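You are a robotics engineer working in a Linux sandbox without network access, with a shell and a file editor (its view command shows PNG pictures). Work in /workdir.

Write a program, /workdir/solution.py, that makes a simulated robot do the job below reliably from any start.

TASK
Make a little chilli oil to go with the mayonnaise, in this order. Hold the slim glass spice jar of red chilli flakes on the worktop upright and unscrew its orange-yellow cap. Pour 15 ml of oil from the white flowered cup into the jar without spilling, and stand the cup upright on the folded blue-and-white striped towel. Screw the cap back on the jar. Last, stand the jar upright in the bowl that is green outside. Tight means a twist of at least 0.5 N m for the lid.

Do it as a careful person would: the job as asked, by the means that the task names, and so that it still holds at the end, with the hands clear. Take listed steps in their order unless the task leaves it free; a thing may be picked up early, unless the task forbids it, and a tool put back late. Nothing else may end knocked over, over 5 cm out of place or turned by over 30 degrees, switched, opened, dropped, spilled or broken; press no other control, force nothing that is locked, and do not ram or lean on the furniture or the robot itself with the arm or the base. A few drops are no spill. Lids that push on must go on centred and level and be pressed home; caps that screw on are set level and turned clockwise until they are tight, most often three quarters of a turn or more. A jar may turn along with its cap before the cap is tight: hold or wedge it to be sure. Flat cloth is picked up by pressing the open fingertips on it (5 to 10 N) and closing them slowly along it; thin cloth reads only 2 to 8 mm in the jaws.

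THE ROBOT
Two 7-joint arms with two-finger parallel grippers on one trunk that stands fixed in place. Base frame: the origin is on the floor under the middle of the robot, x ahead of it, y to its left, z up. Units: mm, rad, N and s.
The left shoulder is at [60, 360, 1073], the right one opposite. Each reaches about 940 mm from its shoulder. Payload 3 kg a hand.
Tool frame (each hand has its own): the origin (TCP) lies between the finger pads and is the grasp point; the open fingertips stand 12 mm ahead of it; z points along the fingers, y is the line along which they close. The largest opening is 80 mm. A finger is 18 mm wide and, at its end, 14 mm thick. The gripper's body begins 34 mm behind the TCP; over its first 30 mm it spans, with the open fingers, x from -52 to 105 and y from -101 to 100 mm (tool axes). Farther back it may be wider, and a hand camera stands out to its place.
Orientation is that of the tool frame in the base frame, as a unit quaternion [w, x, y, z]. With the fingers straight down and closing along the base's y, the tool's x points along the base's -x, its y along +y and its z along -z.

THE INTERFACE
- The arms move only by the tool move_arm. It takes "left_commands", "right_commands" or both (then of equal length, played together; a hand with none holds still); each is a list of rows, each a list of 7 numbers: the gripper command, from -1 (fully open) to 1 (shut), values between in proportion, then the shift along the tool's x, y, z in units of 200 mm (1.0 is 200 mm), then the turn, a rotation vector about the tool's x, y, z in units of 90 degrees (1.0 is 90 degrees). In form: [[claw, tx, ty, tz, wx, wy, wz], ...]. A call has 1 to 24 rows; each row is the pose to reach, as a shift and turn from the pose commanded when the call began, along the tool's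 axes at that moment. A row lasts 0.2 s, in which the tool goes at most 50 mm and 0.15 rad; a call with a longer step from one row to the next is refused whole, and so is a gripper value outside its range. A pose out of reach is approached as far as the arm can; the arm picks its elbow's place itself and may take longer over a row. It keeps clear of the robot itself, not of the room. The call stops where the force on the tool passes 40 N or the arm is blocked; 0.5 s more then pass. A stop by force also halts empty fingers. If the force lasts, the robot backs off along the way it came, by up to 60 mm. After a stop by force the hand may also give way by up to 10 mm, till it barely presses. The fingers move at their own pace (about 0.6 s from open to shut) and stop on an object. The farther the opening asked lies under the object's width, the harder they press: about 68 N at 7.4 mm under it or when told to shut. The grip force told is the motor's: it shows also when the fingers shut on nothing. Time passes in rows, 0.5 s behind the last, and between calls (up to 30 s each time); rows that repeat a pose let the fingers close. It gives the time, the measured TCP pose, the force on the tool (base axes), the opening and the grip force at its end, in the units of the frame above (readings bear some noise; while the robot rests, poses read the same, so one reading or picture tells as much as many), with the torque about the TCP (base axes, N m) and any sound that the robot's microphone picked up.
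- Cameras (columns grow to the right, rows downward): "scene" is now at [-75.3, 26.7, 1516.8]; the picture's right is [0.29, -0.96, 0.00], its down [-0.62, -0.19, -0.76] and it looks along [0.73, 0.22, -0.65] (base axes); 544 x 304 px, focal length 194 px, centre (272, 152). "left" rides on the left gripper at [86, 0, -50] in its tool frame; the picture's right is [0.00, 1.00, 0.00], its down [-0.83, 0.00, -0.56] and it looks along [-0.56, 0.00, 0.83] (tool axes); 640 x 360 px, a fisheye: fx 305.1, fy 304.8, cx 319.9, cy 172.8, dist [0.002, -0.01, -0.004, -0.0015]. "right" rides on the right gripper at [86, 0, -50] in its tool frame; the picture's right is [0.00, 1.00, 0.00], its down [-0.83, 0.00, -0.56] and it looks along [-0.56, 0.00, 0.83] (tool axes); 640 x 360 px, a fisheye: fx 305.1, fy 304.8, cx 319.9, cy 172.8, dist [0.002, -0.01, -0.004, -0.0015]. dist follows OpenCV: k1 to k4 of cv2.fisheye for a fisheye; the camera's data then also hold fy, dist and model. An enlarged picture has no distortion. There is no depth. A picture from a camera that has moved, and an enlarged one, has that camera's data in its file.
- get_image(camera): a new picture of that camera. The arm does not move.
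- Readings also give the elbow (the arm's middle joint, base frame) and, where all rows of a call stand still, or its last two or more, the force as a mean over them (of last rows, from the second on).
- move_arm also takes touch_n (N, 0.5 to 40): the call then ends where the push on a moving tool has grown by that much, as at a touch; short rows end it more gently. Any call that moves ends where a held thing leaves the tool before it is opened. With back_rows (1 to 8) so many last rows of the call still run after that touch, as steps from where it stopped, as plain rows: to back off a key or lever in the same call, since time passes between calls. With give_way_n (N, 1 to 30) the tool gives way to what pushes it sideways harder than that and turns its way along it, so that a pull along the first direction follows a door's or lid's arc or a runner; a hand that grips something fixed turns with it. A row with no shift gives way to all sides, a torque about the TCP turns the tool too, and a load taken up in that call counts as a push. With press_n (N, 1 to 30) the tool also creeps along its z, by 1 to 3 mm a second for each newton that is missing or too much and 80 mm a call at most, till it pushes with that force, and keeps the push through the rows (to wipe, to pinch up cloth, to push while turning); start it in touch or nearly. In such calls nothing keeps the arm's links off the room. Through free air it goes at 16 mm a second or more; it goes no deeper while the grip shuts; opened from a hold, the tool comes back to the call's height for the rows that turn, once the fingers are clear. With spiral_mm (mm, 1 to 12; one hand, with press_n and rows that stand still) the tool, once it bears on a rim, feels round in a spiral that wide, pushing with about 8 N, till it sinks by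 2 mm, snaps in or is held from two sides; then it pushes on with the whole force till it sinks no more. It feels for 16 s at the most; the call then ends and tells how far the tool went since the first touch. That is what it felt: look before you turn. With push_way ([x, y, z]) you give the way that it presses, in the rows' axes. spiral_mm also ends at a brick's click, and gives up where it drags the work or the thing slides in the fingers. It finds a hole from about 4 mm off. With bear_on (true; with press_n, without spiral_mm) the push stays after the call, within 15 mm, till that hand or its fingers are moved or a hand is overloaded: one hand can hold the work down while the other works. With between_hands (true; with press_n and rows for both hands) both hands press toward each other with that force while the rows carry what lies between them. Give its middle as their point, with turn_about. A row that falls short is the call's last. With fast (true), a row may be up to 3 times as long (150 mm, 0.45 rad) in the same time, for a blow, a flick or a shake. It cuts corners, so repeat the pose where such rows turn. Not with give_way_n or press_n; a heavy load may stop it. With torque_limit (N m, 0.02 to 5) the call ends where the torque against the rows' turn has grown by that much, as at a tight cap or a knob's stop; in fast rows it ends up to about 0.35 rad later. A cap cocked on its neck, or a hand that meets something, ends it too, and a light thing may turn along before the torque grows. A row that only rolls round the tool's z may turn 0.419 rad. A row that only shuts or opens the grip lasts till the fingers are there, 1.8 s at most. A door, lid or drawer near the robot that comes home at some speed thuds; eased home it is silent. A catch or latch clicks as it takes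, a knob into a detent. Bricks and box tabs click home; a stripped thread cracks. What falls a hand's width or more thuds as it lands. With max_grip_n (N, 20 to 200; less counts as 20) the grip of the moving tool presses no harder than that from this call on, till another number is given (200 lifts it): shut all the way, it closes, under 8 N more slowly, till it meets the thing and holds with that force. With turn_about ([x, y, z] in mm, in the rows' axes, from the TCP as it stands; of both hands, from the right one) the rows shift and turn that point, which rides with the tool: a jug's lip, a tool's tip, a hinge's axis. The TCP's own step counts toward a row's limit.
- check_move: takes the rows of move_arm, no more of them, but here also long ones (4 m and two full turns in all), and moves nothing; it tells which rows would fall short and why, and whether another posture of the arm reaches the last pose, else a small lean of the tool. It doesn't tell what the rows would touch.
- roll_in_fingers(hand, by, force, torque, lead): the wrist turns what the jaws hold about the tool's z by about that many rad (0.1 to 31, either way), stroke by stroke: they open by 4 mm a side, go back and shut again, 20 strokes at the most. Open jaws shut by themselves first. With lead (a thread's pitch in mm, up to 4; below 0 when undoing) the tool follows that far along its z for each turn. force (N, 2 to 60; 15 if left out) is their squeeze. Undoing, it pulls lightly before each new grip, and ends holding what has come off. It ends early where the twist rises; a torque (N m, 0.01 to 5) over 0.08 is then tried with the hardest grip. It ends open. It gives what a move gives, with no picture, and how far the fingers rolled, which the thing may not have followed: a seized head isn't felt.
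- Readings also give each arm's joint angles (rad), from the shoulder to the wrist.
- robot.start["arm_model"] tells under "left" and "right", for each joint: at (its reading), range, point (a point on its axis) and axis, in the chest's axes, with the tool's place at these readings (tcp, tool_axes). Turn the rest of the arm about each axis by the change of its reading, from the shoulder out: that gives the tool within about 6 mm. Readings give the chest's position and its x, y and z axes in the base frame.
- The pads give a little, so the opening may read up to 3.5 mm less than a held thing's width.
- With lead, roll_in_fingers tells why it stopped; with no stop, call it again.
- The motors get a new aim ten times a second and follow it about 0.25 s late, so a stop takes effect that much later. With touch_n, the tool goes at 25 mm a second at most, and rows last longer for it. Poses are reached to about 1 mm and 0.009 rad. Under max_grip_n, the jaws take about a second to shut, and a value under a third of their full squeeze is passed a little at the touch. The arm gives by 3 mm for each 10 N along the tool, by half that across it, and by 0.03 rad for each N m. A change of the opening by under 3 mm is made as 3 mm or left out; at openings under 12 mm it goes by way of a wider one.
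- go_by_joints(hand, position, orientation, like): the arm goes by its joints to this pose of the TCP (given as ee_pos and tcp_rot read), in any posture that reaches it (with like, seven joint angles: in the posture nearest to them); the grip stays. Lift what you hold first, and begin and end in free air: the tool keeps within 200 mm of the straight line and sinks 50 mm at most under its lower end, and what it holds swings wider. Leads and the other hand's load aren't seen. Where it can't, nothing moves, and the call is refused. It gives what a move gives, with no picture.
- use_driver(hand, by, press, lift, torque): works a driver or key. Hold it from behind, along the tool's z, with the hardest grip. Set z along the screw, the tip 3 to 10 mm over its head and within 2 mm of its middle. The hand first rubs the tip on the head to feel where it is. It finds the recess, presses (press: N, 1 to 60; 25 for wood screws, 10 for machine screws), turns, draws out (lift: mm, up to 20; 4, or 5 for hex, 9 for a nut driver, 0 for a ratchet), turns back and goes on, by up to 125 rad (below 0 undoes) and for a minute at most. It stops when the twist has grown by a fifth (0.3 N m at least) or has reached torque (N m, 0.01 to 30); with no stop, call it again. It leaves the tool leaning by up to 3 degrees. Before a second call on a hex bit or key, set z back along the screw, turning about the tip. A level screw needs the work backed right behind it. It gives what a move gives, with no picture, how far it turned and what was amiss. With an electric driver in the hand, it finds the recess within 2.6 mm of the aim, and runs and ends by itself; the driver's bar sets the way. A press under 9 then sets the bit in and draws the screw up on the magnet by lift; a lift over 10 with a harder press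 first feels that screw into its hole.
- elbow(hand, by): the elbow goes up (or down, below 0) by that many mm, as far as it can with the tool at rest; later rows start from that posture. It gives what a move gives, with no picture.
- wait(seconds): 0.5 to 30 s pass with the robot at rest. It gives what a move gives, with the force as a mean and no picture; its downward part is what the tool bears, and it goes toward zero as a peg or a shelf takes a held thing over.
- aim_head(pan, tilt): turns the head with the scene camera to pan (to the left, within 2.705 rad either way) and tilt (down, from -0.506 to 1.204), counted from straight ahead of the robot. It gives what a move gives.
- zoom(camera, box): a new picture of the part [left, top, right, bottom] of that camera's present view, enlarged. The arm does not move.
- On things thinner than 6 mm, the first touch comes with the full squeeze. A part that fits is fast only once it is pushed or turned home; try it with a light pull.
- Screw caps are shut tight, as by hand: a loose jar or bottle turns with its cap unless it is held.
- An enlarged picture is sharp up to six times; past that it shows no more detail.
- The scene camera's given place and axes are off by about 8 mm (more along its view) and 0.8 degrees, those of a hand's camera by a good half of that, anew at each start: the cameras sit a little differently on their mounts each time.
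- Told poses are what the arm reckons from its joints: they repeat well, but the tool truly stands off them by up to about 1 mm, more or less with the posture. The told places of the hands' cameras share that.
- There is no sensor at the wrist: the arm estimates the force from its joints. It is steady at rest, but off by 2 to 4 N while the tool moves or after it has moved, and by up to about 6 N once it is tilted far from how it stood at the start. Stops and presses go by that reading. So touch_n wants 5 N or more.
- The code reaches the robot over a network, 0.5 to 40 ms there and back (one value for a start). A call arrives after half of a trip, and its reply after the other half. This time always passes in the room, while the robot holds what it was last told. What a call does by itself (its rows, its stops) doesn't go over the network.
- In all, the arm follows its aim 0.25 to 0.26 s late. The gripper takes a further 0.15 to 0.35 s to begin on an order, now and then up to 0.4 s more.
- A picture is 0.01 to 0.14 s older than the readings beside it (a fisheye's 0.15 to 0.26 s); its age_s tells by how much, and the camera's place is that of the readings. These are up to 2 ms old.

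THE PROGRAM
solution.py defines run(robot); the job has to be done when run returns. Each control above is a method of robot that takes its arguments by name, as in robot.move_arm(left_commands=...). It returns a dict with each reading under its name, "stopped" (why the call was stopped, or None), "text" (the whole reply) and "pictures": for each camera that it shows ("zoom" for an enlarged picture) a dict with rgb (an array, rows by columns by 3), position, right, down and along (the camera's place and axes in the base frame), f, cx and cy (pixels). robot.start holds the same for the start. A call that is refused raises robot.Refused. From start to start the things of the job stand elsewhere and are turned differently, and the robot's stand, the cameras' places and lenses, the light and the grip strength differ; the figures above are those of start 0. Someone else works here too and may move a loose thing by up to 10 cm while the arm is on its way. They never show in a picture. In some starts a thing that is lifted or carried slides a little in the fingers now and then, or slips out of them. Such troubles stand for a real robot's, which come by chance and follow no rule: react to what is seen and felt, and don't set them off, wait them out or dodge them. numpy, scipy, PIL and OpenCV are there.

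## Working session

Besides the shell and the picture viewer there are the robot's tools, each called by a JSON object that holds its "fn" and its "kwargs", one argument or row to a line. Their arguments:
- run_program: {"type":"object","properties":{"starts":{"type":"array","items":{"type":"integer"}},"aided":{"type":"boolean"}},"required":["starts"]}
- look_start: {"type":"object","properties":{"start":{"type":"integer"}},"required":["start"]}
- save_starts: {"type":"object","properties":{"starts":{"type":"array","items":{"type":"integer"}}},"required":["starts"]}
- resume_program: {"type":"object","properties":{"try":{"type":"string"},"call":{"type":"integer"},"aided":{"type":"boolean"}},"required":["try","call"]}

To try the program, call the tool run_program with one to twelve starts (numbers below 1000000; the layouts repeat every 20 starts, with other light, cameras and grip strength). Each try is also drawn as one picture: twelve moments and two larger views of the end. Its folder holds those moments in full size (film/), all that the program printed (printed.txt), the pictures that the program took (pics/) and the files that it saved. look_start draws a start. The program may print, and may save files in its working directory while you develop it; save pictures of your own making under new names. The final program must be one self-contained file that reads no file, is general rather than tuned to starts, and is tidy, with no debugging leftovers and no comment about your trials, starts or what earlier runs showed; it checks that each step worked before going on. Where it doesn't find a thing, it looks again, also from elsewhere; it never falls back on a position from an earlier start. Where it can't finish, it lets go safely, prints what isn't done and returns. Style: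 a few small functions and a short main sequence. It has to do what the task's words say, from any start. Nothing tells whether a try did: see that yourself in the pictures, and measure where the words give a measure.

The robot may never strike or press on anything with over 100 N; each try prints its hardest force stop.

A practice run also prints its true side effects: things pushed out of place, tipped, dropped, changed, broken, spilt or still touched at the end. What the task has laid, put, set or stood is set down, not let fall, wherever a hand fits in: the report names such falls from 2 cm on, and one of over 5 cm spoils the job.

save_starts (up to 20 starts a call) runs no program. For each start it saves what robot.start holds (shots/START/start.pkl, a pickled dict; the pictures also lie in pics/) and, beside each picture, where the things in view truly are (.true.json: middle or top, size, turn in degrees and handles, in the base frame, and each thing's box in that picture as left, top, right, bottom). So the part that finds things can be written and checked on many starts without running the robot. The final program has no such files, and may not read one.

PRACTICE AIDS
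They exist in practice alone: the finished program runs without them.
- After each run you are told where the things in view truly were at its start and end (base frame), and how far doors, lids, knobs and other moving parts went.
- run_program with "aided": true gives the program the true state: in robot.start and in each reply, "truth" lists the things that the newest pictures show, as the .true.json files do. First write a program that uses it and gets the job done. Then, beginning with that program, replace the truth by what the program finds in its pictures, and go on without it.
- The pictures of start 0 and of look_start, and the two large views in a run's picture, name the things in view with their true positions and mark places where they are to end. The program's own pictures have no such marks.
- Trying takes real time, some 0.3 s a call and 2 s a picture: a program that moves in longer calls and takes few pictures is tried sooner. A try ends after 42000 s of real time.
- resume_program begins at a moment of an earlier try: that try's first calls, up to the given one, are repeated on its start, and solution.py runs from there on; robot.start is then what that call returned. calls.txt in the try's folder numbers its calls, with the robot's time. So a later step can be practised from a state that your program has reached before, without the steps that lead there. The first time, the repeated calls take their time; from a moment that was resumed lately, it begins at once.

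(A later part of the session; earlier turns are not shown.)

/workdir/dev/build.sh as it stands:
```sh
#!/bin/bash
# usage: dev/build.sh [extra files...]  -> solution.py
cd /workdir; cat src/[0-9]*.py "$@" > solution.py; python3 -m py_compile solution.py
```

```bash
cd /workdir && cat src/50_cap.py src/60_pour.py src/90_main.py; cat dev/hooks.py
```

```text
# ---------------------------------------------------------------- the cap

ON_NECK, ON_WORKTOP = TOP + CAP_SEAT + 19, TOP + 15     # heights of the fingers on the loose cap
HOLDING_YAWS = (270, 280, 260, 290, 250, 300, 310)
STROKE, RISE = 66, 0.6                  # one swing of the hand, and the thread's rise in it


def working_poses(place, yaw):
    """The left hand holds the jar from the side; the right one swings round the cap, slanted away from it."""
    first = max(220, yaw - 50)
    return [posed(place - 3 * heading(yaw), TOP + GRIP_JAR, yaw, 84),
            *(posed(place, TOP + GRIP_CAP + 1.5, first + turn, -50) for turn in (0, STROKE / 2, STROKE))]


def working_room(place, yaw):
    return [backed(pose, by) for pose in working_poses(place, yaw) for by in (0, 30, 60)]


def can_work(kitchen, place, yaw):
    hold, first, _, last = working_poses(place, yaw)
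    return (kitchen.right.can(backed(first, 75), first, last, backed(last, 75))
            and kitchen.left.can(backed(hold, 60), hold, backed(hold, 60)))


def choose_work_spot(kitchen):
    """Where to work on the jar, and the holding hand's yaw, with room for the cup on the towel too."""
    jar, cup = kitchen.jar, kitchen.cup
    on_towel = kitchen.towel.place + CUP_HEIGHT * UP
    fixed = kitchen.bowl.bulk() + cup.bulk(on_towel, 30) + cup.bulk(on_towel, 80)
    spots = kitchen.bare_spots(50, (480, 660), (-80, 200))
    if 465 < jar.place[0] < 675 and -95 < jar.place[1] < 215:
        spots.append(jar.place)

    def cost(choice):
        place, yaw = choice
        poses = working_room(place, yaw)
        cup_gap = room(poses, cup.bulk()) * (apart(place, cup.place) > 150)
        return (25 * max(25 - room(poses, fixed), 0) + min(25 * max(25 - cup_gap, 0), 250)
                + 150 * (place is not jar.place) + 0.4 * apart(place, (540, 50, 0)) + abs(yaw - 275) / 2)

    for place, yaw in sorted(((place, yaw) for place in spots for yaw in HOLDING_YAWS), key=cost):
        if can_work(kitchen, place, yaw):
            return place, yaw
    raise Trouble("there is no free place to work")


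def clear_work_spot(kitchen):
    place, yaw = choose_work_spot(kitchen)
    kitchen.work_poses = poses = working_room(place, yaw)
    if room(poses, kitchen.cup.bulk()) < 14 or apart(place, kitchen.cup.place) < 150:
        move_cup_aside(kitchen, place, poses)
    if place is not kitchen.jar.place:
        shift(kitchen, kitchen.jar, place)


def grip_jar_and_cap(kitchen, swing):
    """Take the jar with the left hand, and its cap with the right one at the start of this swing."""
    jar, others = kitchen.jar, kitchen.others(kitchen.jar)
    gaps = {yaw: min(room(working_room(jar.place, yaw), others), 25) for yaw in HOLDING_YAWS
            if can_work(kitchen, jar.place, yaw)}
    if max(gaps.values(), default=0) < 3:
        raise Trouble("there is no room for the hands at the jar")
    yaw = max(gaps, key=gaps.get)
    take(kitchen.left, jar, working_poses(jar.place, yaw)[0], width=2 * JAR_RADIUS - 1)
    _, first, middle, last = working_poses(jar.place, yaw)
    above = posed(jar.place + 70 * heading(middle[3]), CLEAR, middle[3], -25)
    take(kitchen.right, jar, first if swing > 0 else raised(last, 2), vantage=above)


def turn_cap(hand, angle):
    if not hand.move(raised(turned(hand.pose, angle), RISE * angle / STROKE), spin=25):
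        raise Trouble("the cap does not turn")


def regrip(hand, angle):
    hand.grip(2 * CAP_RADIUS + 10)
    if not hand.move(turned(hand.pose, angle)) or abs(hand.grip(0) - 2 * CAP_RADIUS) > 4:
        raise Trouble("the fingers lost the cap")


def unscrew(hand):
    """Swing the gripped cap anticlockwise, a little more than a full turn in all."""
    for stroke in range(6):
        if stroke:
            regrip(hand, -STROKE)
        turn_cap(hand, STROKE)


def tighten(hand, holder):
    """Turn the gripped cap clockwise by small steps till the twist between the hands shows it tight. Returns the turn."""
    def twist():
        return (hand.read("moment")[2] - holder.read("moment")[2]) / 2

    slack, firm_steps = twist(), 0
    for step in range(80):
        if step and step % 8 == 0:
            regrip(hand, STROKE)
        turn_cap(hand, -STROKE / 8)
        firm_steps += twist() - slack > 0.6
        if twist() - slack > 0.95 or firm_steps == 5:
            return step * STROKE / 8
    raise Trouble("the cap does not get tight")


def sight_mouth(kitchen, hand, pose):
    """Hold the cap just beyond the jar and look at the open mouth. Returns how far off that was."""
    jar, before = kitchen.jar, kitchen.jar.place
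    carry(hand, kitchen.cap, [raised(moved(pose, -45 * heading(pose[3])), 25)])
    if not jar.spot([hand.look()]) or apart(jar.place, before) > 25:
        raise Trouble("the open jar does not show under the cap")
    return jar.place - before


def lay_cap_down(kitchen):
    jar, cap = kitchen.jar, kitchen.cap
    spots = [spot for spot in kitchen.bare_spots(50, (400, 760), (-260, 200)) if gap(spot, kitchen.others()) > 115]
    if not spots:
        raise Trouble("there is no free place for the cap")
    goal = min(spots, key=lambda spot: apart(spot, jar.place - (0, 140, 0)))
    hand, start, end = take_from_above(kitchen, jar, ON_NECK, at(goal, ON_WORKTOP))
    carry(hand, cap, [raised(start, 25)])
    jar.state = "open"
    sight_mouth(kitchen, hand, start)
    carry(hand, cap, [raised(end, ON_NECK - ON_WORKTOP + 25), raised(end, 25)])
    set_down(hand, end)
    let_go(hand)
    confirm(hand, cap, goal)


def seat_cap(hand, pose):
    """The cap fits closely: lower it at one place after another round the aim till it goes over the neck."""
    for offset in (np.zeros(3), *ring(1.1, n=6), *ring(2.2, n=11)):
        hand.move(raised(moved(pose, offset), 17), speed=30)
        if set_down(hand, moved(pose, offset)) < 5:
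            return
    raise Trouble("the cap does not go over the neck")


def put_cap_on(kitchen):
    jar, cap = kitchen.jar, kitchen.cap
    hand, start, end = take_from_above(kitchen, cap, ON_WORKTOP, at(jar.place, ON_NECK))
    carry(hand, cap, [raised(start, ON_NECK - ON_WORKTOP + 25)])
    end = moved(end, sight_mouth(kitchen, hand, end))
    carry(hand, cap, [raised(end, 25)])
    seat_cap(hand, end)
    let_go(hand)
    jar.state = "loose"
    confirm(hand, jar, end[:3])


# ---------------------------------------------------------------- the oil

DOSE = 15.0                             # ml
ML_PER_MM = 3.25                        # of the oil's depth in the cup
CUP_DEPTH, BRIM = 82.5, 1.25            # the oil stops running when it stands this high over the lip
POURING_LEAN, POURING_GRIP = 44, 12     # the fingers take the cup this far under its rim
CUP_VIEW = [165, 50, 475, 360]          # the part of the hand's picture that shows the held cup


def tilt_for(depth, brim):
    """The tilt at which oil that deep in the upright cup stands so high over the lip."""
    tilts, x = np.radians(np.arange(85, 10, -0.5))[:, None], np.linspace(-CUP_BORE, CUP_BORE, 200)
    depths = np.maximum(CUP_DEPTH - (CUP_BORE - x) * np.tan(tilts) + brim / np.cos(tilts), 0)
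    return np.interp(depth, np.average(depths, 1, np.sqrt(CUP_BORE ** 2 - x ** 2)), np.degrees(tilts[:, 0]))


class HeldCup:
    """The cup in the left hand, as the hand's camera sees it. It must still stand when this is made."""

    def __init__(self, hand, rim):
        self.hand = hand
        self.upright = standing = hand.pose[4]          # the hand's lean at which the cup is upright
        self.rim = hand.axes.T @ (rim - hand.place)     # the rim's middle, in tool axes
        self.skew = 0.0                                 # how far the camera sees an upright cup lean
        self.gauge()
        self.skew, self.upright = standing - self.upright, standing

    def axes(self):
        """Toward the lip, sideways and toward the cup's floor."""
        return attitude(self.hand.pose[3], self.hand.pose[4] - self.upright)

    def match_rim(self, view, near):
        """Places that the rim's middle may have slid to, and how well the picture shows it at each."""
        middles = near + lattice(np.arange(-8, 8.1, 0.25), np.arange(-1, 1.1, 0.5), np.arange(-4, 9, 0.5)) @ self.axes().T
        rims = np.array([ring(CUP_BORE, n=40), ring(CUP_RADIUS, n=40)]) @ self.axes().T
        return middles, view.follows(middles[:, None, None] + rims).mean((1, 2))

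    def gauge(self):
        """Measure how the upright cup sits in the fingers, and how deep its oil is."""
        self.hand.call("wait", seconds=4)
        view = self.hand.look_closely(CUP_VIEW)
        middles, scores = self.match_rim(view, self.hand.place + self.hand.axes @ self.rim)
        rim, rim_share = fit_circle(view, middles[scores.argmax()], self.axes(), CUP_BORE, 6)
        oil, oil_share = fit_circle(view, rim + OVER_OIL * self.axes()[:, 2], np.eye(3), CUP_BORE, 30)
        if rim_share < 0.3 or oil_share < 0.5:
            raise Trouble("the oil cannot be gauged")
        yaw, lean = self.hand.pose[3:]
        self.upright = lean + self.skew - np.degrees(np.arctan2((oil - rim) @ heading(yaw), (rim - oil)[2]))
        self.rim = self.hand.axes.T @ (rim - self.hand.place)
        self.seen = view.axes.T @ (middles[scores.argmax()] - view.origin)
        self.depth = CUP_DEPTH - np.linalg.norm(oil - rim)

    def has_slid(self):
        view = self.hand.look_closely(CUP_VIEW)
        before = view.origin + view.axes @ self.seen
        middles, scores = self.match_rim(view, before)
        return scores.max() > scores[np.linalg.norm(middles - before, axis=1) < 0.8].max() + 0.1

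    def pose(self, mouth, yaw, tilt, back=0.0):
        """The hand's pose for this tilt: the lip as near the mouth's middle as the cup's wall lets it."""
        c, s = np.cos(np.radians(tilt)), np.sin(np.radians(tilt))
        rise = min((2.5 + (NECK_RADIUS - 3) * c) / max(s, 0.1), 12)
        short = NECK_RADIUS + (2.5 - rise * s) / c + max(0, 8 - tilt / 4) + back
        rim = at(mouth, TOP + JAR_HEIGHT + rise) - short * heading(yaw) - CUP_RADIUS * attitude(yaw, -tilt)[:, 0]
        return np.r_[rim - attitude(yaw, self.upright - tilt) @ self.rim, yaw, self.upright - tilt]

    def tip(self, mouth, yaw, keep):
        """Tilt slowly till only this depth of oil can stay, let it run, and come upright again."""
        brink, last = tilt_for(self.depth, -2), tilt_for(keep, BRIM)
        tilt = 0.0
        try:
            for _ in range(40):
                quick = tilt < brink - 1
                goal = min(tilt + 20, brink) if quick else min(tilt + 1, (tilt + last) / 2 + 0.15)
                tilts = np.linspace(tilt, goal, 12 if quick else 6)[1:]
                steady = self.hand.follow([self.pose(mouth, yaw, t, max(0, 15 - t / 2)) for t in tilts])
                tilt = self.upright - self.hand.pose[4]
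                if not steady:
                    raise Trouble("the arm cannot tilt the cup")
                if self.has_slid():
                    return
                if tilt > last - 0.15:
                    return self.hand.call("wait", seconds=5)
        finally:
            self.hand.follow([self.pose(mouth, yaw, t) for t in np.linspace(tilt, max(tilt - 12, 0), 5)[1:]])
            self.hand.call("wait", seconds=1.5)
            self.hand.follow([self.pose(mouth, yaw, t, max(0, 15 - t / 2)) for t in np.linspace(max(tilt - 12, 0), 0, 22)])


def pouring_poses(mouth, yaw):
    """Roughly where the hand is before, during and at the end of a pour."""
    return [posed(mouth - back * heading(yaw), TOP + height, yaw, POURING_LEAN - tilt)
            for back, height, tilt in ((110, 98, 0), (62, 98, 0), (25, 130, 55), (8, 143, 78))]


def ways_to_pour(kitchen, place, handle, mouth):
    """Poses that take the cup at this place with its handle toward the wrist, each with the yaw to pour at."""
    bulks = kitchen.others(kitchen.cup, kitchen.jar)
    options = [(yaw, wrap(handle + 180 + off - yaw), off) for yaw in (235, 60) for off in (0, 20, -20, 40, -40)]
    for yaw, turn, _ in sorted(options, key=lambda option: abs(option[1]) + abs(option[2]) / 2):
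        pose, pouring = posed(place, place[2] - POURING_GRIP, yaw + turn, POURING_LEAN), pouring_poses(mouth, yaw)
        if (abs(turn) < 80 and room([pose, backed(pose, 60)], [*bulks, *kitchen.jar.bulk(mouth)]) > 10
                and room(pouring, bulks) > 10 and kitchen.left.can(backed(pose, 60), pose, raised(pose, LIFT), *pouring)):
            yield pose, yaw


def move_cup_aside(kitchen, mouth, poses):
    """Stand the cup clear of these poses, and so that the left hand can take it to pour."""
    cup = kitchen.cup
    spots = [at(spot, TOP + CUP_HEIGHT) for spot in kitchen.bare_spots(55, (380, 800), (-300, 330))
             if apart(spot, mouth) > 165 and gap(spot, kitchen.others(cup)) > cup.radius + 30
             and room(poses, [(spot, cup.radius, TOP + CUP_HEIGHT)]) > 20]
    spots.sort(key=lambda spot: apart(spot, cup.place) + 4 * max(apart(spot, kitchen.left.shoulder) - 700, 0))
    for spot in spots[:40]:
        handles = [handle for handle in (30, 60, 90) if any(ways_to_pour(kitchen, spot, handle, mouth))]
        if handles:
            cup.handle += shift(kitchen, cup, spot, [wrap(handle - cup.handle) for handle in handles])
            return
    raise Trouble("there is no free place for the cup")


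def take_cup(kitchen):
    """Take the cup as for pouring; if it stands wrong for that, move it first. Returns the yaw to pour at."""
    cup, jar = kitchen.cup, kitchen.jar
    for again in (False, True):
        if again:
            move_cup_aside(kitchen, jar.place, [posed(jar.place, CLEAR, 0, 0)])
        for pose, yaw in ways_to_pour(kitchen, cup.place, cup.handle, jar.place):
            take(kitchen.left, cup, pose)
            return yaw
    raise Trouble("the left hand cannot take the cup")


def towel_is_under(hand, towel):
    """The held cup hides much of the towel: its stripes must show ahead of the cup, and nowhere far from it."""
    view = hand.look()
    stripes = ndimage.binary_opening(view.mask("blue"), np.ones((2, 2)))
    reach = apart(view.on_level(np.argwhere(stripes)[:, ::-1], towel.place[2]), towel.place)
    return np.sum(reach < 75) > 100 and np.mean(reach > towel.radius + 20) < 0.05


# ---------------------------------------------------------------- the job
# Each step can be taken up again from wherever a mishap has left the things.

def open_jar(kitchen):
    if kitchen.jar.state == "tight":
        clear_work_spot(kitchen)
    if kitchen.jar.state != "open":
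        grip_jar_and_cap(kitchen, STROKE)
        kitchen.jar.state = "loose"
        unscrew(kitchen.right)
        clear_hands(kitchen)
        lay_cap_down(kitchen)


def pour_oil(kitchen):
    hand, cup, jar = kitchen.left, kitchen.cup, kitchen.jar
    yaw = take_cup(kitchen)
    held = HeldCup(hand, cup.place)
    kitchen.oil_to_keep = kitchen.oil_to_keep or held.depth - DOSE / ML_PER_MM
    start, beside = raised(hand.pose, LIFT), held.pose(jar.place, yaw, 0, back=50)
    carry(hand, cup, [start, *kitchen.way(cup, start, beside)])
    for _ in range(6):
        held.gauge()
        if (held.depth - kitchen.oil_to_keep) * ML_PER_MM < 2:
            return carry(hand, cup, [held.pose(jar.place, yaw, 0, back=50)])
        carry(hand, cup, [held.pose(jar.place, yaw, 0, back=15)])
        before = jar.place
        if not jar.spot([hand.look()]) or apart(jar.place, before) > 10:
            raise Trouble("the jar is not where it was")
        held.tip(jar.place, yaw, kitchen.oil_to_keep)
    raise Trouble("the oil does not run")


def stand_cup_on_towel(kitchen):
    hand, cup, towel = kitchen.left, kitchen.cup, kitchen.towel
    if not hand.trail:
        if apart(cup.place, towel.place) < 40:
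            return
        take_cup(kitchen)
        carry(hand, cup, [raised(hand.pose, LIFT)])
    start, rim = hand.pose, towel.place + CUP_HEIGHT * UP
    handle = cup.handle - hand.trail[0][3]
    ends = [posed(rim, rim[2] - POURING_GRIP, start[3] + turn, start[4]) for turn in (0, -30, 30, -60, 60, -90, 90)]
    ends.sort(key=lambda end: -min(room(kitchen.work_poses, cup.bulk(rim, end[3] + handle)), 15))
    end = next((end for end in ends if room([end, backed(end, 60)], kitchen.others(cup)) > 10
                and hand.can(start, raised(end, 15), backed(end, 60))), None)
    if end is None:
        raise Trouble("the cup cannot be brought to the towel")
    carry(hand, cup, kitchen.way(cup, start, raised(end, LIFT - TOWEL_HEIGHT))[:-1])
    if not towel_is_under(hand, towel):
        raise Trouble("the towel is not where it was")
    set_down(hand, end)
    let_go(hand)
    cup.handle = end[3] + handle
    confirm(hand, cup, rim)


def shut_jar(kitchen):
    if kitchen.jar.state == "open":
        put_cap_on(kitchen)
    grip_jar_and_cap(kitchen, -STROKE)
    turn = tighten(kitchen.right, kitchen.left)
    clear_hands(kitchen)
    if turn < 170:
        open_jar(kitchen)
        raise Trouble("the cap sat askew")
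    kitchen.jar.state = "tight"


def stand_jar_in_bowl(kitchen):
    jar, bowl = kitchen.jar, kitchen.bowl
    if apart(jar.place, bowl.place) < 30:
        return
    over = BOWL_HEIGHT + 18 - BOWL_FLOOR
    hand, start, end = take_from_above(kitchen, jar, TOP + GRIP_CAP, at(bowl.place, TOP + BOWL_FLOOR + GRIP_CAP), lift=over)
    beside = posed(bowl.place + 125 * unit(at(start, 0) - at(end, 0)), start[2] + LIFT, *end[3:])
    carry(hand, jar, [raised(start, LIFT), *kitchen.way(jar, raised(start, LIFT), beside),
                      raised(beside, end[2] + over - beside[2]), raised(end, over)])
    before = bowl.place
    if not bowl.spot([hand.look()]):
        raise Trouble("the bowl is not where it was")
    end = moved(end, bowl.place - before)
    carry(hand, jar, [raised(end, over), raised(end, 25)])
    set_down(hand, end)
    let_go(hand)
    confirm(hand, jar, bowl.place)


def persist(kitchen, step, tries=8):
    """Do a step; after a mishap let go, look at everything again and take it up anew. True once it is done."""
    for attempt in range(tries):
        try:
            if attempt:
                kitchen.survey()
                if kitchen.jar.state == "fallen":
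                    stand_jar_up(kitchen)
            step(kitchen)
            return True
        except (Trouble, ValueError) as trouble:
            print(f"{step.__name__}: {trouble}")
            with suppress(Trouble):
                clear_hands(kitchen)
    return False


def run(robot):
    kitchen = Kitchen(robot)
    steps = [Kitchen.survey, open_jar, pour_oil, stand_cup_on_towel, shut_jar, stand_jar_in_bowl]
    while steps and persist(kitchen, steps[0]):
        steps.pop(0)
    print("Not done: " + ", ".join(step.__name__.replace("_", " ") for step in steps) if steps else "All done.")


# ================= dev hooks
import pickle,time,traceback,zlib
def true_places(T):
    T={t['name']:t for t in T}; o={}
    if 'flowered cup' in T: c=T['flowered cup']; o['cup']=np.array(c['centre'])-2.7*heading(c['yaw'])-12.2*heading(c['yaw']+90); o['handle']=c['yaw']+57.5
    for k,n in (('jar','chilli flakes jar'),('towel','folded tea towel'),('bowl','green bowl'),('cap','lid'),('scale','kitchen scale')):
        if n in T: o[k]=np.array(T[n]['centre']); o[k+'_rot']=(T[n].get('yaw'),T[n].get('tilt'))
    return o,T
DEV={'views':[],'truth':[],'seen':{}}
LOG=open('log.txt','w')
def log(*a): print(*a,file=LOG,flush=True)
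np.set_printoptions(precision=1,suppress=True,linewidth=200)
_call=Hand.call
def _mycall(h,tool,**a):
    r=_call(h,tool,**a)
    if 'truth' in r and r.get('pictures'): DEV['truth']=r['truth']; DEV['seen'].update(true_places(r['truth'])[0])
    if tool in('move_arm','wait'):
        st=[f.name for f in traceback.extract_stack()][-6:-1]
        log(f"{h.readings['clock']:.1f}",h.name[0],'/'.join(n for n in st if n not in('follow','move','run','_mycall')),h.pose.round(1),'op',h.read('opening'),'F',h.read('wrist_force'),'Mz',h.read('moment')[2],'q',np.degrees(h.read('joint angles')).round().astype(int),{k:v for k,v in a.items() if 'commands' not in k} or '',('STOP '+str(r['stopped'])) if r['stopped'] else '',[l for l in r['text'].split('\n') if ":" not in l[:22] and l.strip() and "joints allow" not in l] or '')
    return r
Hand.call=_mycall
def rec(h,v):
    T=true_places(h.readings.get('truth',[]))[0]
    DEV['views'].append(dict(v.__dict__,tcp=h.place,tool=h.axes,lens=h.lens,hand=h.name,truth=T,opening=h.read('opening'),step=DEV.get('step'),clock=h.readings['clock'],tag=[f.name for f in traceback.extract_stack()][-4])); v.tool=h.axes; v.hand=h.name; log('  view',len(DEV['views'])-1,{k:T[k] for k in('cap','cap_rot','jar','jar_rot','cup') if k in T}); return v
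_look=Hand.look; Hand.look=lambda h:rec(h,_look(h))
_lc=Hand.look_closely; Hand.look_closely=lambda h,b:rec(h,_lc(h,b))
_spot=Thing.spot
def _myspot(t,views):
    r=_spot(t,views); T=true_places(DEV['truth'])[0] if len(views)==1 else DEV['seen']
    e=(t.place[:3]-T[t.name])@attitude(bearing(views[0].tool[:,1])+90,0) if r and t.name in T else None
    log('  spot',t.name,len(views),t.place if r else 'NOT',getattr(t,'state',getattr(t,'handle','')),'' if e is None else f'err {e[0]:.1f} {e[1]:.1f}')
    return r
Thing.spot=_myspot
_g=HeldCup.gauge
def _myg(c): _g(c); log('  gauge depth %.2f upright %.2f'%(c.depth,c.upright),c.rim); DEV.setdefault('depths',[]).append(round(float(c.depth),2))
HeldCup.gauge=_myg
_p=persist
def persist(k,step,tries=8):
    DEV['step']=step.__name__; log('=====',step.__name__); DEV['k']=k
    try:
        if 'before' in DEV: DEV['before'](k,step.__name__)
        ok=_p(k,step,tries)
    except Exception as e:
        print('CRASH',repr(e),[(f.name,f.lineno) for f in traceback.extract_tb(e.__traceback__)][1:]); ok=False
    if not ok or step.__name__=='stand_jar_in_bowl':
        print('t',round(k.left.readings['clock']),'depths',DEV.get('depths')); dump()
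    return ok
def dump(): pickle.dump({a:b for a,b in DEV.items() if a not in('k','before')},open('data.pkl','wb'))
_call2=Hand.call
def _sounds(h,tool,**a):
    r=_call2(h,tool,**a)
    for l in r['text'].split('\n'):
        if any(w in l for w in('sound','heard','microphone','thud','crack','click')): log('  SOUND',l); print('SOUND',round(h.readings['clock']),l[:80])
    return r
Hand.call=_sounds
```

```bash
cd /workdir && bash dev/build.sh dev/hooks.py && ls -d tries/* 2>/dev/null | tail -3; ls | head -50; cat dev/lg.sh
```

```text
__pycache__
dev
log.txt
pics
runs
shots
solution.py
src
src_old2
start0
tools_list.py
#!/bin/bash
# lg.sh RUN STEP FROM TO [width]
sed -n "/===== $2/,\$p" runs/$1/log.txt | grep -v "^  view\|park/\|/park" | sed 's/persist\///g; s/take_from_above/tfa/; s/STOP stopped in/STOP/; s/the force on the tool changed.*/touch/; s/; the commanded.*//; s/([a-z]* hand)://; s/  */ /g; s/\[ /[/g' | sed -n "$3,$4p" | cut -c1-${5:-150}
```

{"fn": "run_program", "kwargs": {
  "starts": [178,160,161,163,165,166,168,169],
  "aided": true
}}

```text
start 178: the program ran to its end; ended at 556 s after 384 calls; force stops 0; side effects: none; picture: runs/034_start178/film.png
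truly, at the start (base frame, mm): chilli flakes jar middle [844.0, 154.0, 950.0], turned 64.0 degrees; flowered cup middle [724.0, -108.0, 943.0], turned 173.0 degrees; folded tea towel middle [645.0, 170.0, 908.0], turned 167.0 degrees; dip bowl top [699.0, -494.0, 908.0], turned -126.0 degrees
truly, at the end (base frame, mm): chilli flakes jar middle [698.0, -496.0, 958.0], turned -6.0 degrees; flowered cup middle [649.0, 177.0, 959.0], turned -42.0 degrees; folded tea towel middle [645.0, 170.0, 908.0], turned 167.0 degrees; dip bowl top [699.0, -494.0, 908.0], turned -126.0 degrees; lid middle [698.0, -496.0, 1002.0], turned 125.0 degrees; green bowl middle [699.0, -494.0, 934.0], turned -126.0 degrees
truly, parts that move: kitchen scale tare button slides from 0 (shut) to 2 (open) mm: -0 at the start, -0 to -0 on the way, -0 at the end; top drawer slides from 0 (shut) to 475 (open) mm: 0 at the start, 0 to 0 on the way, 0 at the end; blender turbo key slides from 0 (shut) to 2 (open) mm: -0 at the start, -0 to -0 on the way, -0 at the end; socket switch turns from -9 (shut) to 9 (open) degrees: 9 at the start, 9 to 9 on the way, 9 at the end; second drawer slides from 0 (shut) to 475 (open) mm: 0 at the start, 0 to 0 on the way, 0 at the end; kettle switch turns from 0 (shut) to 14 (open) degrees: 0 at the start, 0 to 0 on the way, 0 at the end; kettle lid turns from 0 (shut) to 82 (open) degrees: -0 at the start, -0 to -0 on the way, -0 at the end; blender on key slides from 0 (shut) to 2 (open) mm: -0 at the start, -0 to -0 on the way, -0 at the end
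t 556 depths [25.57, 25.12, 20.26]
All done.

start 160: the program ran to its end; ended at 543 s after 366 calls; force stops 0; side effects: none; picture: runs/034_start160/film.png
truly, at the start (base frame, mm): chilli flakes jar middle [907.0, 316.0, 950.0], turned 56.0 degrees; flowered cup middle [587.0, -34.0, 943.0], turned 12.0 degrees; folded tea towel middle [704.0, 458.0, 908.0], turned 158.0 degrees; dip bowl top [692.0, -241.0, 908.0], turned -164.0 degrees; green bowl middle [692.0, -241.0, 934.0], turned -164.0 degrees
truly, at the end (base frame, mm): chilli flakes jar middle [690.0, -239.0, 958.0], turned 1.0 degrees; flowered cup middle [689.0, 460.0, 959.0], turned 49.0 degrees; folded tea towel middle [704.0, 458.0, 908.0], turned 158.0 degrees; dip bowl top [692.0, -241.0, 908.0], turned -164.0 degrees; lid middle [690.0, -239.0, 1003.0], turned 138.0 degrees; green bowl middle [692.0, -241.0, 934.0], turned -164.0 degrees
truly, parts that move: top drawer slides from 0 (shut) to 475 (open) mm: 0 at the start, 0 to 0 on the way, 0 at the end; kitchen scale tare button slides from 0 (shut) to 2 (open) mm: -0 at the start, -0 to -0 on the way, -0 at the end; kettle switch turns from 0 (shut) to 14 (open) degrees: 0 at the start, 0 to 0 on the way, 0 at the end; kettle lid turns from 0 (shut) to 82 (open) degrees: -0 at the start, -0 to -0 on the way, -0 at the end; socket switch turns from -9 (shut) to 9 (open) degrees: 9 at the start, 9 to 9 on the way, 9 at the end; second drawer slides from 0 (shut) to 475 (open) mm: 0 at the start, 0 to 0 on the way, 0 at the end; blender turbo key slides from 0 (shut) to 2 (open) mm: -0 at the start, -0 to -0 on the way, -0 at the end; blender on key slides from 0 (shut) to 2 (open) mm: -0 at the start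, -0 to -0 on the way, -0 at the end
t 543 depths [24.88, 24.9, 19.65]
All done.

start 161: the program ran to its end; ended at 600 s after 368 calls; force stops 0; side effects: none; picture: runs/034_start161/film.png
truly, at the start (base frame, mm): chilli flakes jar middle [612.0, 41.0, 950.0], turned -46.0 degrees; flowered cup middle [486.0, -168.0, 943.0], turned 72.0 degrees; folded tea towel middle [526.0, 390.0, 908.0], turned 119.0 degrees; dip bowl top [425.0, -448.0, 908.0], turned 28.0 degrees; blender on key middle [751.0, -402.0, 1227.0], slid to -0.0 (shut 0.0, open 2.0); blender turbo key middle [745.0, -404.0, 1203.0], slid to -0.0 (shut 0.0, open 2.0); speed dial middle [782.0, -391.0, 1269.0], turned to 0.0 degrees (shut 0.0, open 160.0); stick blender middle [769.0, -396.0, 1171.0], turned -70.0 degrees; blender shaft middle [720.0, -413.0, 1000.0], turned -70.0 degrees; lid middle [612.0, 41.0, 994.0], turned -46.0 degrees; blending beaker middle [693.0, -422.0, 977.0], turned -90.0 degrees; blender cord middle [859.0, -319.0, 957.0]; green bowl middle [425.0, -448.0, 934.0], turned 28.0 degrees; socket switch middle [891.0, -157.0, 952.0], turned to 9.0 degrees (shut -9.0, open 9.0)
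truly, at the end (base frame, mm): chilli flakes jar middle [424.0, -449.0, 958.0], turned -105.0 degrees; flowered cup middle [521.0, 397.0, 959.0], turned 40.0 degrees; folded tea towel middle [526.0, 390.0, 908.0], turned 120.0 degrees; dip bowl top [425.0, -448.0, 908.0], turned 28.0 degrees; lid middle [424.0, -449.0, 1002.0], turned -70.0 degrees; green bowl middle [425.0, -448.0, 934.0], turned 28.0 degrees; blender turbo key middle [745.0, -404.0, 1203.0], slid to -0.0 (shut 0.0, open 2.0); blender on key middle [751.0, -402.0, 1227.0], slid to -0.0 (shut 0.0, open 2.0); stick blender middle [769.0, -396.0, 1171.0], turned -70.0 degrees; speed dial middle [782.0, -391.0, 1269.0], turned to 0.0 degrees (shut 0.0, open 160.0); blender shaft middle [720.0, -413.0, 1000.0], turned -70.0 degrees; blending beaker middle [693.0, -422.0, 977.0], turned -90.0 degrees
truly, parts that move: blender on key slides from 0 (shut) to 2 (open) mm: -0 at the start, -0 to -0 on the way, -0 at the end; blender turbo key slides from 0 (shut) to 2 (open) mm: -0 at the start, -0 to -0 on the way, -0 at the end; speed dial turns from 0 (shut) to 160 (open) degrees: 0 at the start, 0 to 0 on the way, 0 at the end; socket switch turns from -9 (shut) to 9 (open) degrees: 9 at the start, 9 to 9 on the way, 9 at the end; kitchen scale tare button slides from 0 (shut) to 2 (open) mm: -0 at the start, -0 to -0 on the way, -0 at the end; kettle lid turns from 0 (shut) to 82 (open) degrees: -0 at the start, -0 to -0 on the way, -0 at the end; kettle switch turns from 0 (shut) to 14 (open) degrees: 0 at the start, 0 to 0 on the way, 0 at the end; top drawer slides from 0 (shut) to 475 (open) mm: 0 at the start, 0 to 0 on the way, 0 at the end
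open_jar: the fingers lost the cap
t 600 depths [24.35, 23.88, 19.6]
All done.

start 163: the program ran to its end; ended at 718 s after 467 calls; force stops 0; side effects: none; picture: runs/034_start163/film.png
truly, at the start (base frame, mm): chilli flakes jar middle [842.0, 12.0, 950.0], turned -79.0 degrees; flowered cup middle [587.0, -138.0, 943.0], turned -112.0 degrees; folded tea towel middle [671.0, 222.0, 908.0], turned 26.0 degrees; dip bowl top [632.0, -403.0, 908.0], turned -100.0 degrees; green bowl middle [632.0, -403.0, 934.0], turned -100.0 degrees; blender turbo key middle [945.0, -404.0, 1203.0], slid to -0.0 (shut 0.0, open 2.0); blender on key middle [951.0, -402.0, 1227.0], slid to -0.0 (shut 0.0, open 2.0); stick blender middle [969.0, -396.0, 1171.0], turned -70.0 degrees
truly, at the end (base frame, mm): chilli flakes jar middle [630.0, -405.0, 958.0], turned -130.0 degrees; flowered cup middle [674.0, 228.0, 959.0], turned -24.0 degrees; folded tea towel middle [671.0, 222.0, 908.0], turned 26.0 degrees; dip bowl top [632.0, -403.0, 908.0], turned -100.0 degrees; lid middle [630.0, -405.0, 1003.0], turned -6.0 degrees; green bowl middle [632.0, -403.0, 934.0], turned -100.0 degrees
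truly, parts that move: blender turbo key slides from 0 (shut) to 2 (open) mm: -0 at the start, -0 to -0 on the way, -0 at the end; blender on key slides from 0 (shut) to 2 (open) mm: -0 at the start, -0 to -0 on the way, -0 at the end; kitchen scale tare button slides from 0 (shut) to 2 (open) mm: -0 at the start, -0 to -0 on the way, -0 at the end; socket switch turns from -9 (shut) to 9 (open) degrees: 9 at the start, 9 to 9 on the way, 9 at the end; kettle switch turns from 0 (shut) to 14 (open) degrees: 0 at the start, 0 to 0 on the way, 0 at the end; top drawer slides from 0 (shut) to 475 (open) mm: 0 at the start, 0 to 0 on the way, 0 at the end; second drawer slides from 0 (shut) to 475 (open) mm: 0 at the start, 0 to 0 on the way, 0 at the end
shut_jar: the cap does not go over the neck
stand_jar_in_bowl: the jar slipped or met something
t 718 depths [23.68, 23.55, 18.94]
All done.

start 165: the program ran to its end; ended at 583 s after 372 calls; force stops 0; side effects: none; picture: runs/034_start165/film.png
truly, at the start (base frame, mm): chilli flakes jar middle [753.0, 126.0, 950.0], turned -148.0 degrees; flowered cup middle [680.0, -116.0, 943.0], turned -129.0 degrees; folded tea towel middle [705.0, 342.0, 908.0], turned 130.0 degrees; dip bowl top [662.0, -327.0, 908.0], turned 99.0 degrees; lid middle [753.0, 126.0, 994.0], turned -148.0 degrees; green bowl middle [662.0, -327.0, 934.0], turned 99.0 degrees
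truly, at the end (base frame, mm): chilli flakes jar middle [662.0, -328.0, 958.0], turned 162.0 degrees; flowered cup middle [705.0, 347.0, 959.0], turned -21.0 degrees; folded tea towel middle [705.0, 342.0, 908.0], turned 130.0 degrees; dip bowl top [662.0, -327.0, 908.0], turned 99.0 degrees; lid middle [662.0, -328.0, 1003.0], turned -62.0 degrees; green bowl middle [662.0, -327.0, 934.0], turned 99.0 degrees
truly, parts that move: blender turbo key slides from 0 (shut) to 2 (open) mm: -0 at the start, -0 to -0 on the way, -0 at the end; blender on key slides from 0 (shut) to 2 (open) mm: -0 at the start, -0 to -0 on the way, -0 at the end; kitchen scale tare button slides from 0 (shut) to 2 (open) mm: -0 at the start, -0 to -0 on the way, -0 at the end; socket switch turns from -9 (shut) to 9 (open) degrees: 9 at the start, 9 to 9 on the way, 9 at the end; kettle switch turns from 0 (shut) to 14 (open) degrees: 0 at the start, 0 to 0 on the way, 0 at the end; top drawer slides from 0 (shut) to 475 (open) mm: 0 at the start, 0 to 0 on the way, 0 at the end; second drawer slides from 0 (shut) to 475 (open) mm: 0 at the start, 0 to 0 on the way, 0 at the end; speed dial turns from 0 (shut) to 160 (open) degrees: 0 at the start, 0 to 0 on the way, 0 at the end
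pour_oil: the cup slipped or met something
t 583 depths [23.5, 23.49, 23.02, 18.05]
All done.

start 166: the program ran to its end; ended at 505 s after 319 calls; force stops 0; side effects: none; picture: runs/034_start166/film.png
truly, at the start (base frame, mm): chilli flakes jar middle [695.0, -64.0, 950.0], turned -23.0 degrees; flowered cup middle [534.0, -206.0, 943.0], turned 160.0 degrees; folded tea towel middle [480.0, 304.0, 908.0], turned 26.0 degrees; dip bowl top [529.0, -480.0, 908.0], turned -107.0 degrees; blender on key middle [851.0, -502.0, 1227.0], slid to -0.0 (shut 0.0, open 2.0); blender turbo key middle [845.0, -504.0, 1203.0], slid to -0.0 (shut 0.0, open 2.0); stick blender middle [869.0, -496.0, 1171.0], turned -70.0 degrees; speed dial middle [882.0, -491.0, 1269.0], turned to 0.0 degrees (shut 0.0, open 160.0); green bowl middle [529.0, -480.0, 934.0], turned -107.0 degrees; lid middle [695.0, -64.0, 994.0], turned -23.0 degrees; blender shaft middle [820.0, -513.0, 1000.0], turned -70.0 degrees; blending beaker middle [793.0, -523.0, 977.0], turned -90.0 degrees
truly, at the end (base frame, mm): chilli flakes jar middle [528.0, -481.0, 958.0], turned -65.0 degrees; flowered cup middle [484.0, 291.0, 959.0], turned -155.0 degrees; folded tea towel middle [480.0, 303.0, 908.0], turned 26.0 degrees; dip bowl top [529.0, -480.0, 908.0], turned -107.0 degrees; lid middle [528.0, -481.0, 1003.0], turned 68.0 degrees; green bowl middle [529.0, -480.0, 934.0], turned -107.0 degrees; blender turbo key middle [845.0, -504.0, 1203.0], slid to -0.0 (shut 0.0, open 2.0); blender on key middle [851.0, -502.0, 1227.0], slid to -0.0 (shut 0.0, open 2.0)
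truly, parts that move: blender on key slides from 0 (shut) to 2 (open) mm: -0 at the start, -0 to -0 on the way, -0 at the end; blender turbo key slides from 0 (shut) to 2 (open) mm: -0 at the start, -0 to -0 on the way, -0 at the end; speed dial turns from 0 (shut) to 160 (open) degrees: 0 at the start, 0 to 0 on the way, 0 at the end; kitchen scale tare button slides from 0 (shut) to 2 (open) mm: -0 at the start, -0 to -0 on the way, -0 at the end; socket switch turns from -9 (shut) to 9 (open) degrees: 9 at the start, 9 to 9 on the way, 9 at the end; kettle switch turns from 0 (shut) to 14 (open) degrees: 0 at the start, 0 to 0 on the way, 0 at the end; top drawer slides from 0 (shut) to 475 (open) mm: 0 at the start, 0 to 0 on the way, 0 at the end; second drawer slides from 0 (shut) to 475 (open) mm: 0 at the start, 0 to 0 on the way, 0 at the end
t 505 depths [25.01, 24.33, 20.18]
All done.

start 168: the program ran to its end; ended at 538 s after 333 calls; force stops 0; side effects: none; picture: runs/034_start168/film.png
truly, at the start (base frame, mm): chilli flakes jar middle [775.0, 89.0, 950.0], turned 32.0 degrees; flowered cup middle [732.0, -129.0, 943.0], turned 172.0 degrees; folded tea towel middle [638.0, 394.0, 908.0], turned -8.0 degrees; dip bowl top [621.0, -418.0, 908.0], turned -179.0 degrees; lid middle [775.0, 89.0, 994.0], turned 32.0 degrees
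truly, at the end (base frame, mm): chilli flakes jar middle [624.0, -421.0, 958.0], turned -25.0 degrees; flowered cup middle [637.0, 379.0, 959.0], turned -157.0 degrees; folded tea towel middle [638.0, 394.0, 908.0], turned -8.0 degrees; dip bowl top [621.0, -418.0, 908.0], turned -179.0 degrees; lid middle [624.0, -421.0, 1003.0], turned 107.0 degrees; green bowl middle [621.0, -418.0, 934.0], turned -179.0 degrees
truly, parts that move: kitchen scale tare button slides from 0 (shut) to 2 (open) mm: -0 at the start, -0 to -0 on the way, -0 at the end; kettle switch turns from 0 (shut) to 14 (open) degrees: 0 at the start, 0 to 0 on the way, 0 at the end; socket switch turns from -9 (shut) to 9 (open) degrees: 9 at the start, 9 to 9 on the way, 9 at the end; top drawer slides from 0 (shut) to 475 (open) mm: 0 at the start, 0 to 0 on the way, 0 at the end; second drawer slides from 0 (shut) to 475 (open) mm: 0 at the start, 0 to 0 on the way, 0 at the end; blender turbo key slides from 0 (shut) to 2 (open) mm: -0 at the start, -0 to -0 on the way, -0 at the end; blender on key slides from 0 (shut) to 2 (open) mm: -0 at the start, -0 to -0 on the way, -0 at the end; speed dial turns from 0 (shut) to 160 (open) degrees: 0 at the start, 0 to 0 on the way, 0 at the end
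t 538 depths [24.71, 24.4, 19.71]
All done.

start 169: the program ran to its end; ended at 471 s after 285 calls; force stops 0; side effects: none; picture: runs/034_start169/film.png
truly, at the start (base frame, mm): chilli flakes jar middle [671.0, 88.0, 950.0], turned -118.0 degrees; flowered cup middle [462.0, 12.0, 943.0], turned 30.0 degrees; folded tea towel middle [449.0, 365.0, 908.0], turned 150.0 degrees; dip bowl top [461.0, -377.0, 908.0], turned 50.0 degrees; blender on key middle [801.0, -352.0, 1227.0], slid to -0.0 (shut 0.0, open 2.0); blender turbo key middle [795.0, -354.0, 1203.0], slid to -0.0 (shut 0.0, open 2.0); stick blender middle [819.0, -346.0, 1171.0], turned -70.0 degrees; blender shaft middle [770.0, -363.0, 1000.0], turned -70.0 degrees; lid middle [671.0, 88.0, 994.0], turned -118.0 degrees; blending beaker middle [743.0, -373.0, 977.0], turned -90.0 degrees; green bowl middle [461.0, -377.0, 934.0], turned 50.0 degrees
truly, at the end (base frame, mm): chilli flakes jar middle [458.0, -378.0, 958.0], turned -155.0 degrees; flowered cup middle [450.0, 374.0, 959.0], turned 15.0 degrees; folded tea towel middle [449.0, 365.0, 908.0], turned 150.0 degrees; dip bowl top [461.0, -377.0, 908.0], turned 50.0 degrees; lid middle [458.0, -378.0, 1003.0], turned -20.0 degrees; green bowl middle [461.0, -377.0, 934.0], turned 50.0 degrees; blender turbo key middle [795.0, -354.0, 1203.0], slid to -0.0 (shut 0.0, open 2.0); blender on key middle [801.0, -352.0, 1227.0], slid to -0.0 (shut 0.0, open 2.0); stick blender middle [819.0, -346.0, 1171.0], turned -70.0 degrees; blender shaft middle [770.0, -363.0, 1000.0], turned -70.0 degrees; blending beaker middle [743.0, -373.0, 977.0], turned -90.0 degrees; speed dial middle [832.0, -341.0,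 1269.0], turned to 0.0 degrees (shut 0.0, open 160.0)
truly, parts that move: blender on key slides from 0 (shut) to 2 (open) mm: -0 at the start, -0 to -0 on the way, -0 at the end; blender turbo key slides from 0 (shut) to 2 (open) mm: -0 at the start, -0 to -0 on the way, -0 at the end; kitchen scale tare button slides from 0 (shut) to 2 (open) mm: -0 at the start, -0 to -0 on the way, -0 at the end; socket switch turns from -9 (shut) to 9 (open) degrees: 9 at the start, 9 to 9 on the way, 9 at the end; kettle switch turns from 0 (shut) to 14 (open) degrees: 0 at the start, 0 to 0 on the way, 0 at the end; kettle lid turns from 0 (shut) to 82 (open) degrees: -0 at the start, -0 to -0 on the way, -0 at the end; top drawer slides from 0 (shut) to 475 (open) mm: 0 at the start, 0 to 0 on the way, 0 at the end; speed dial turns from 0 (shut) to 160 (open) degrees: 0 at the start, 0 to 0 on the way, 0 at the end
t 471 depths [21.25, 21.3, 16.92]
All done.
```

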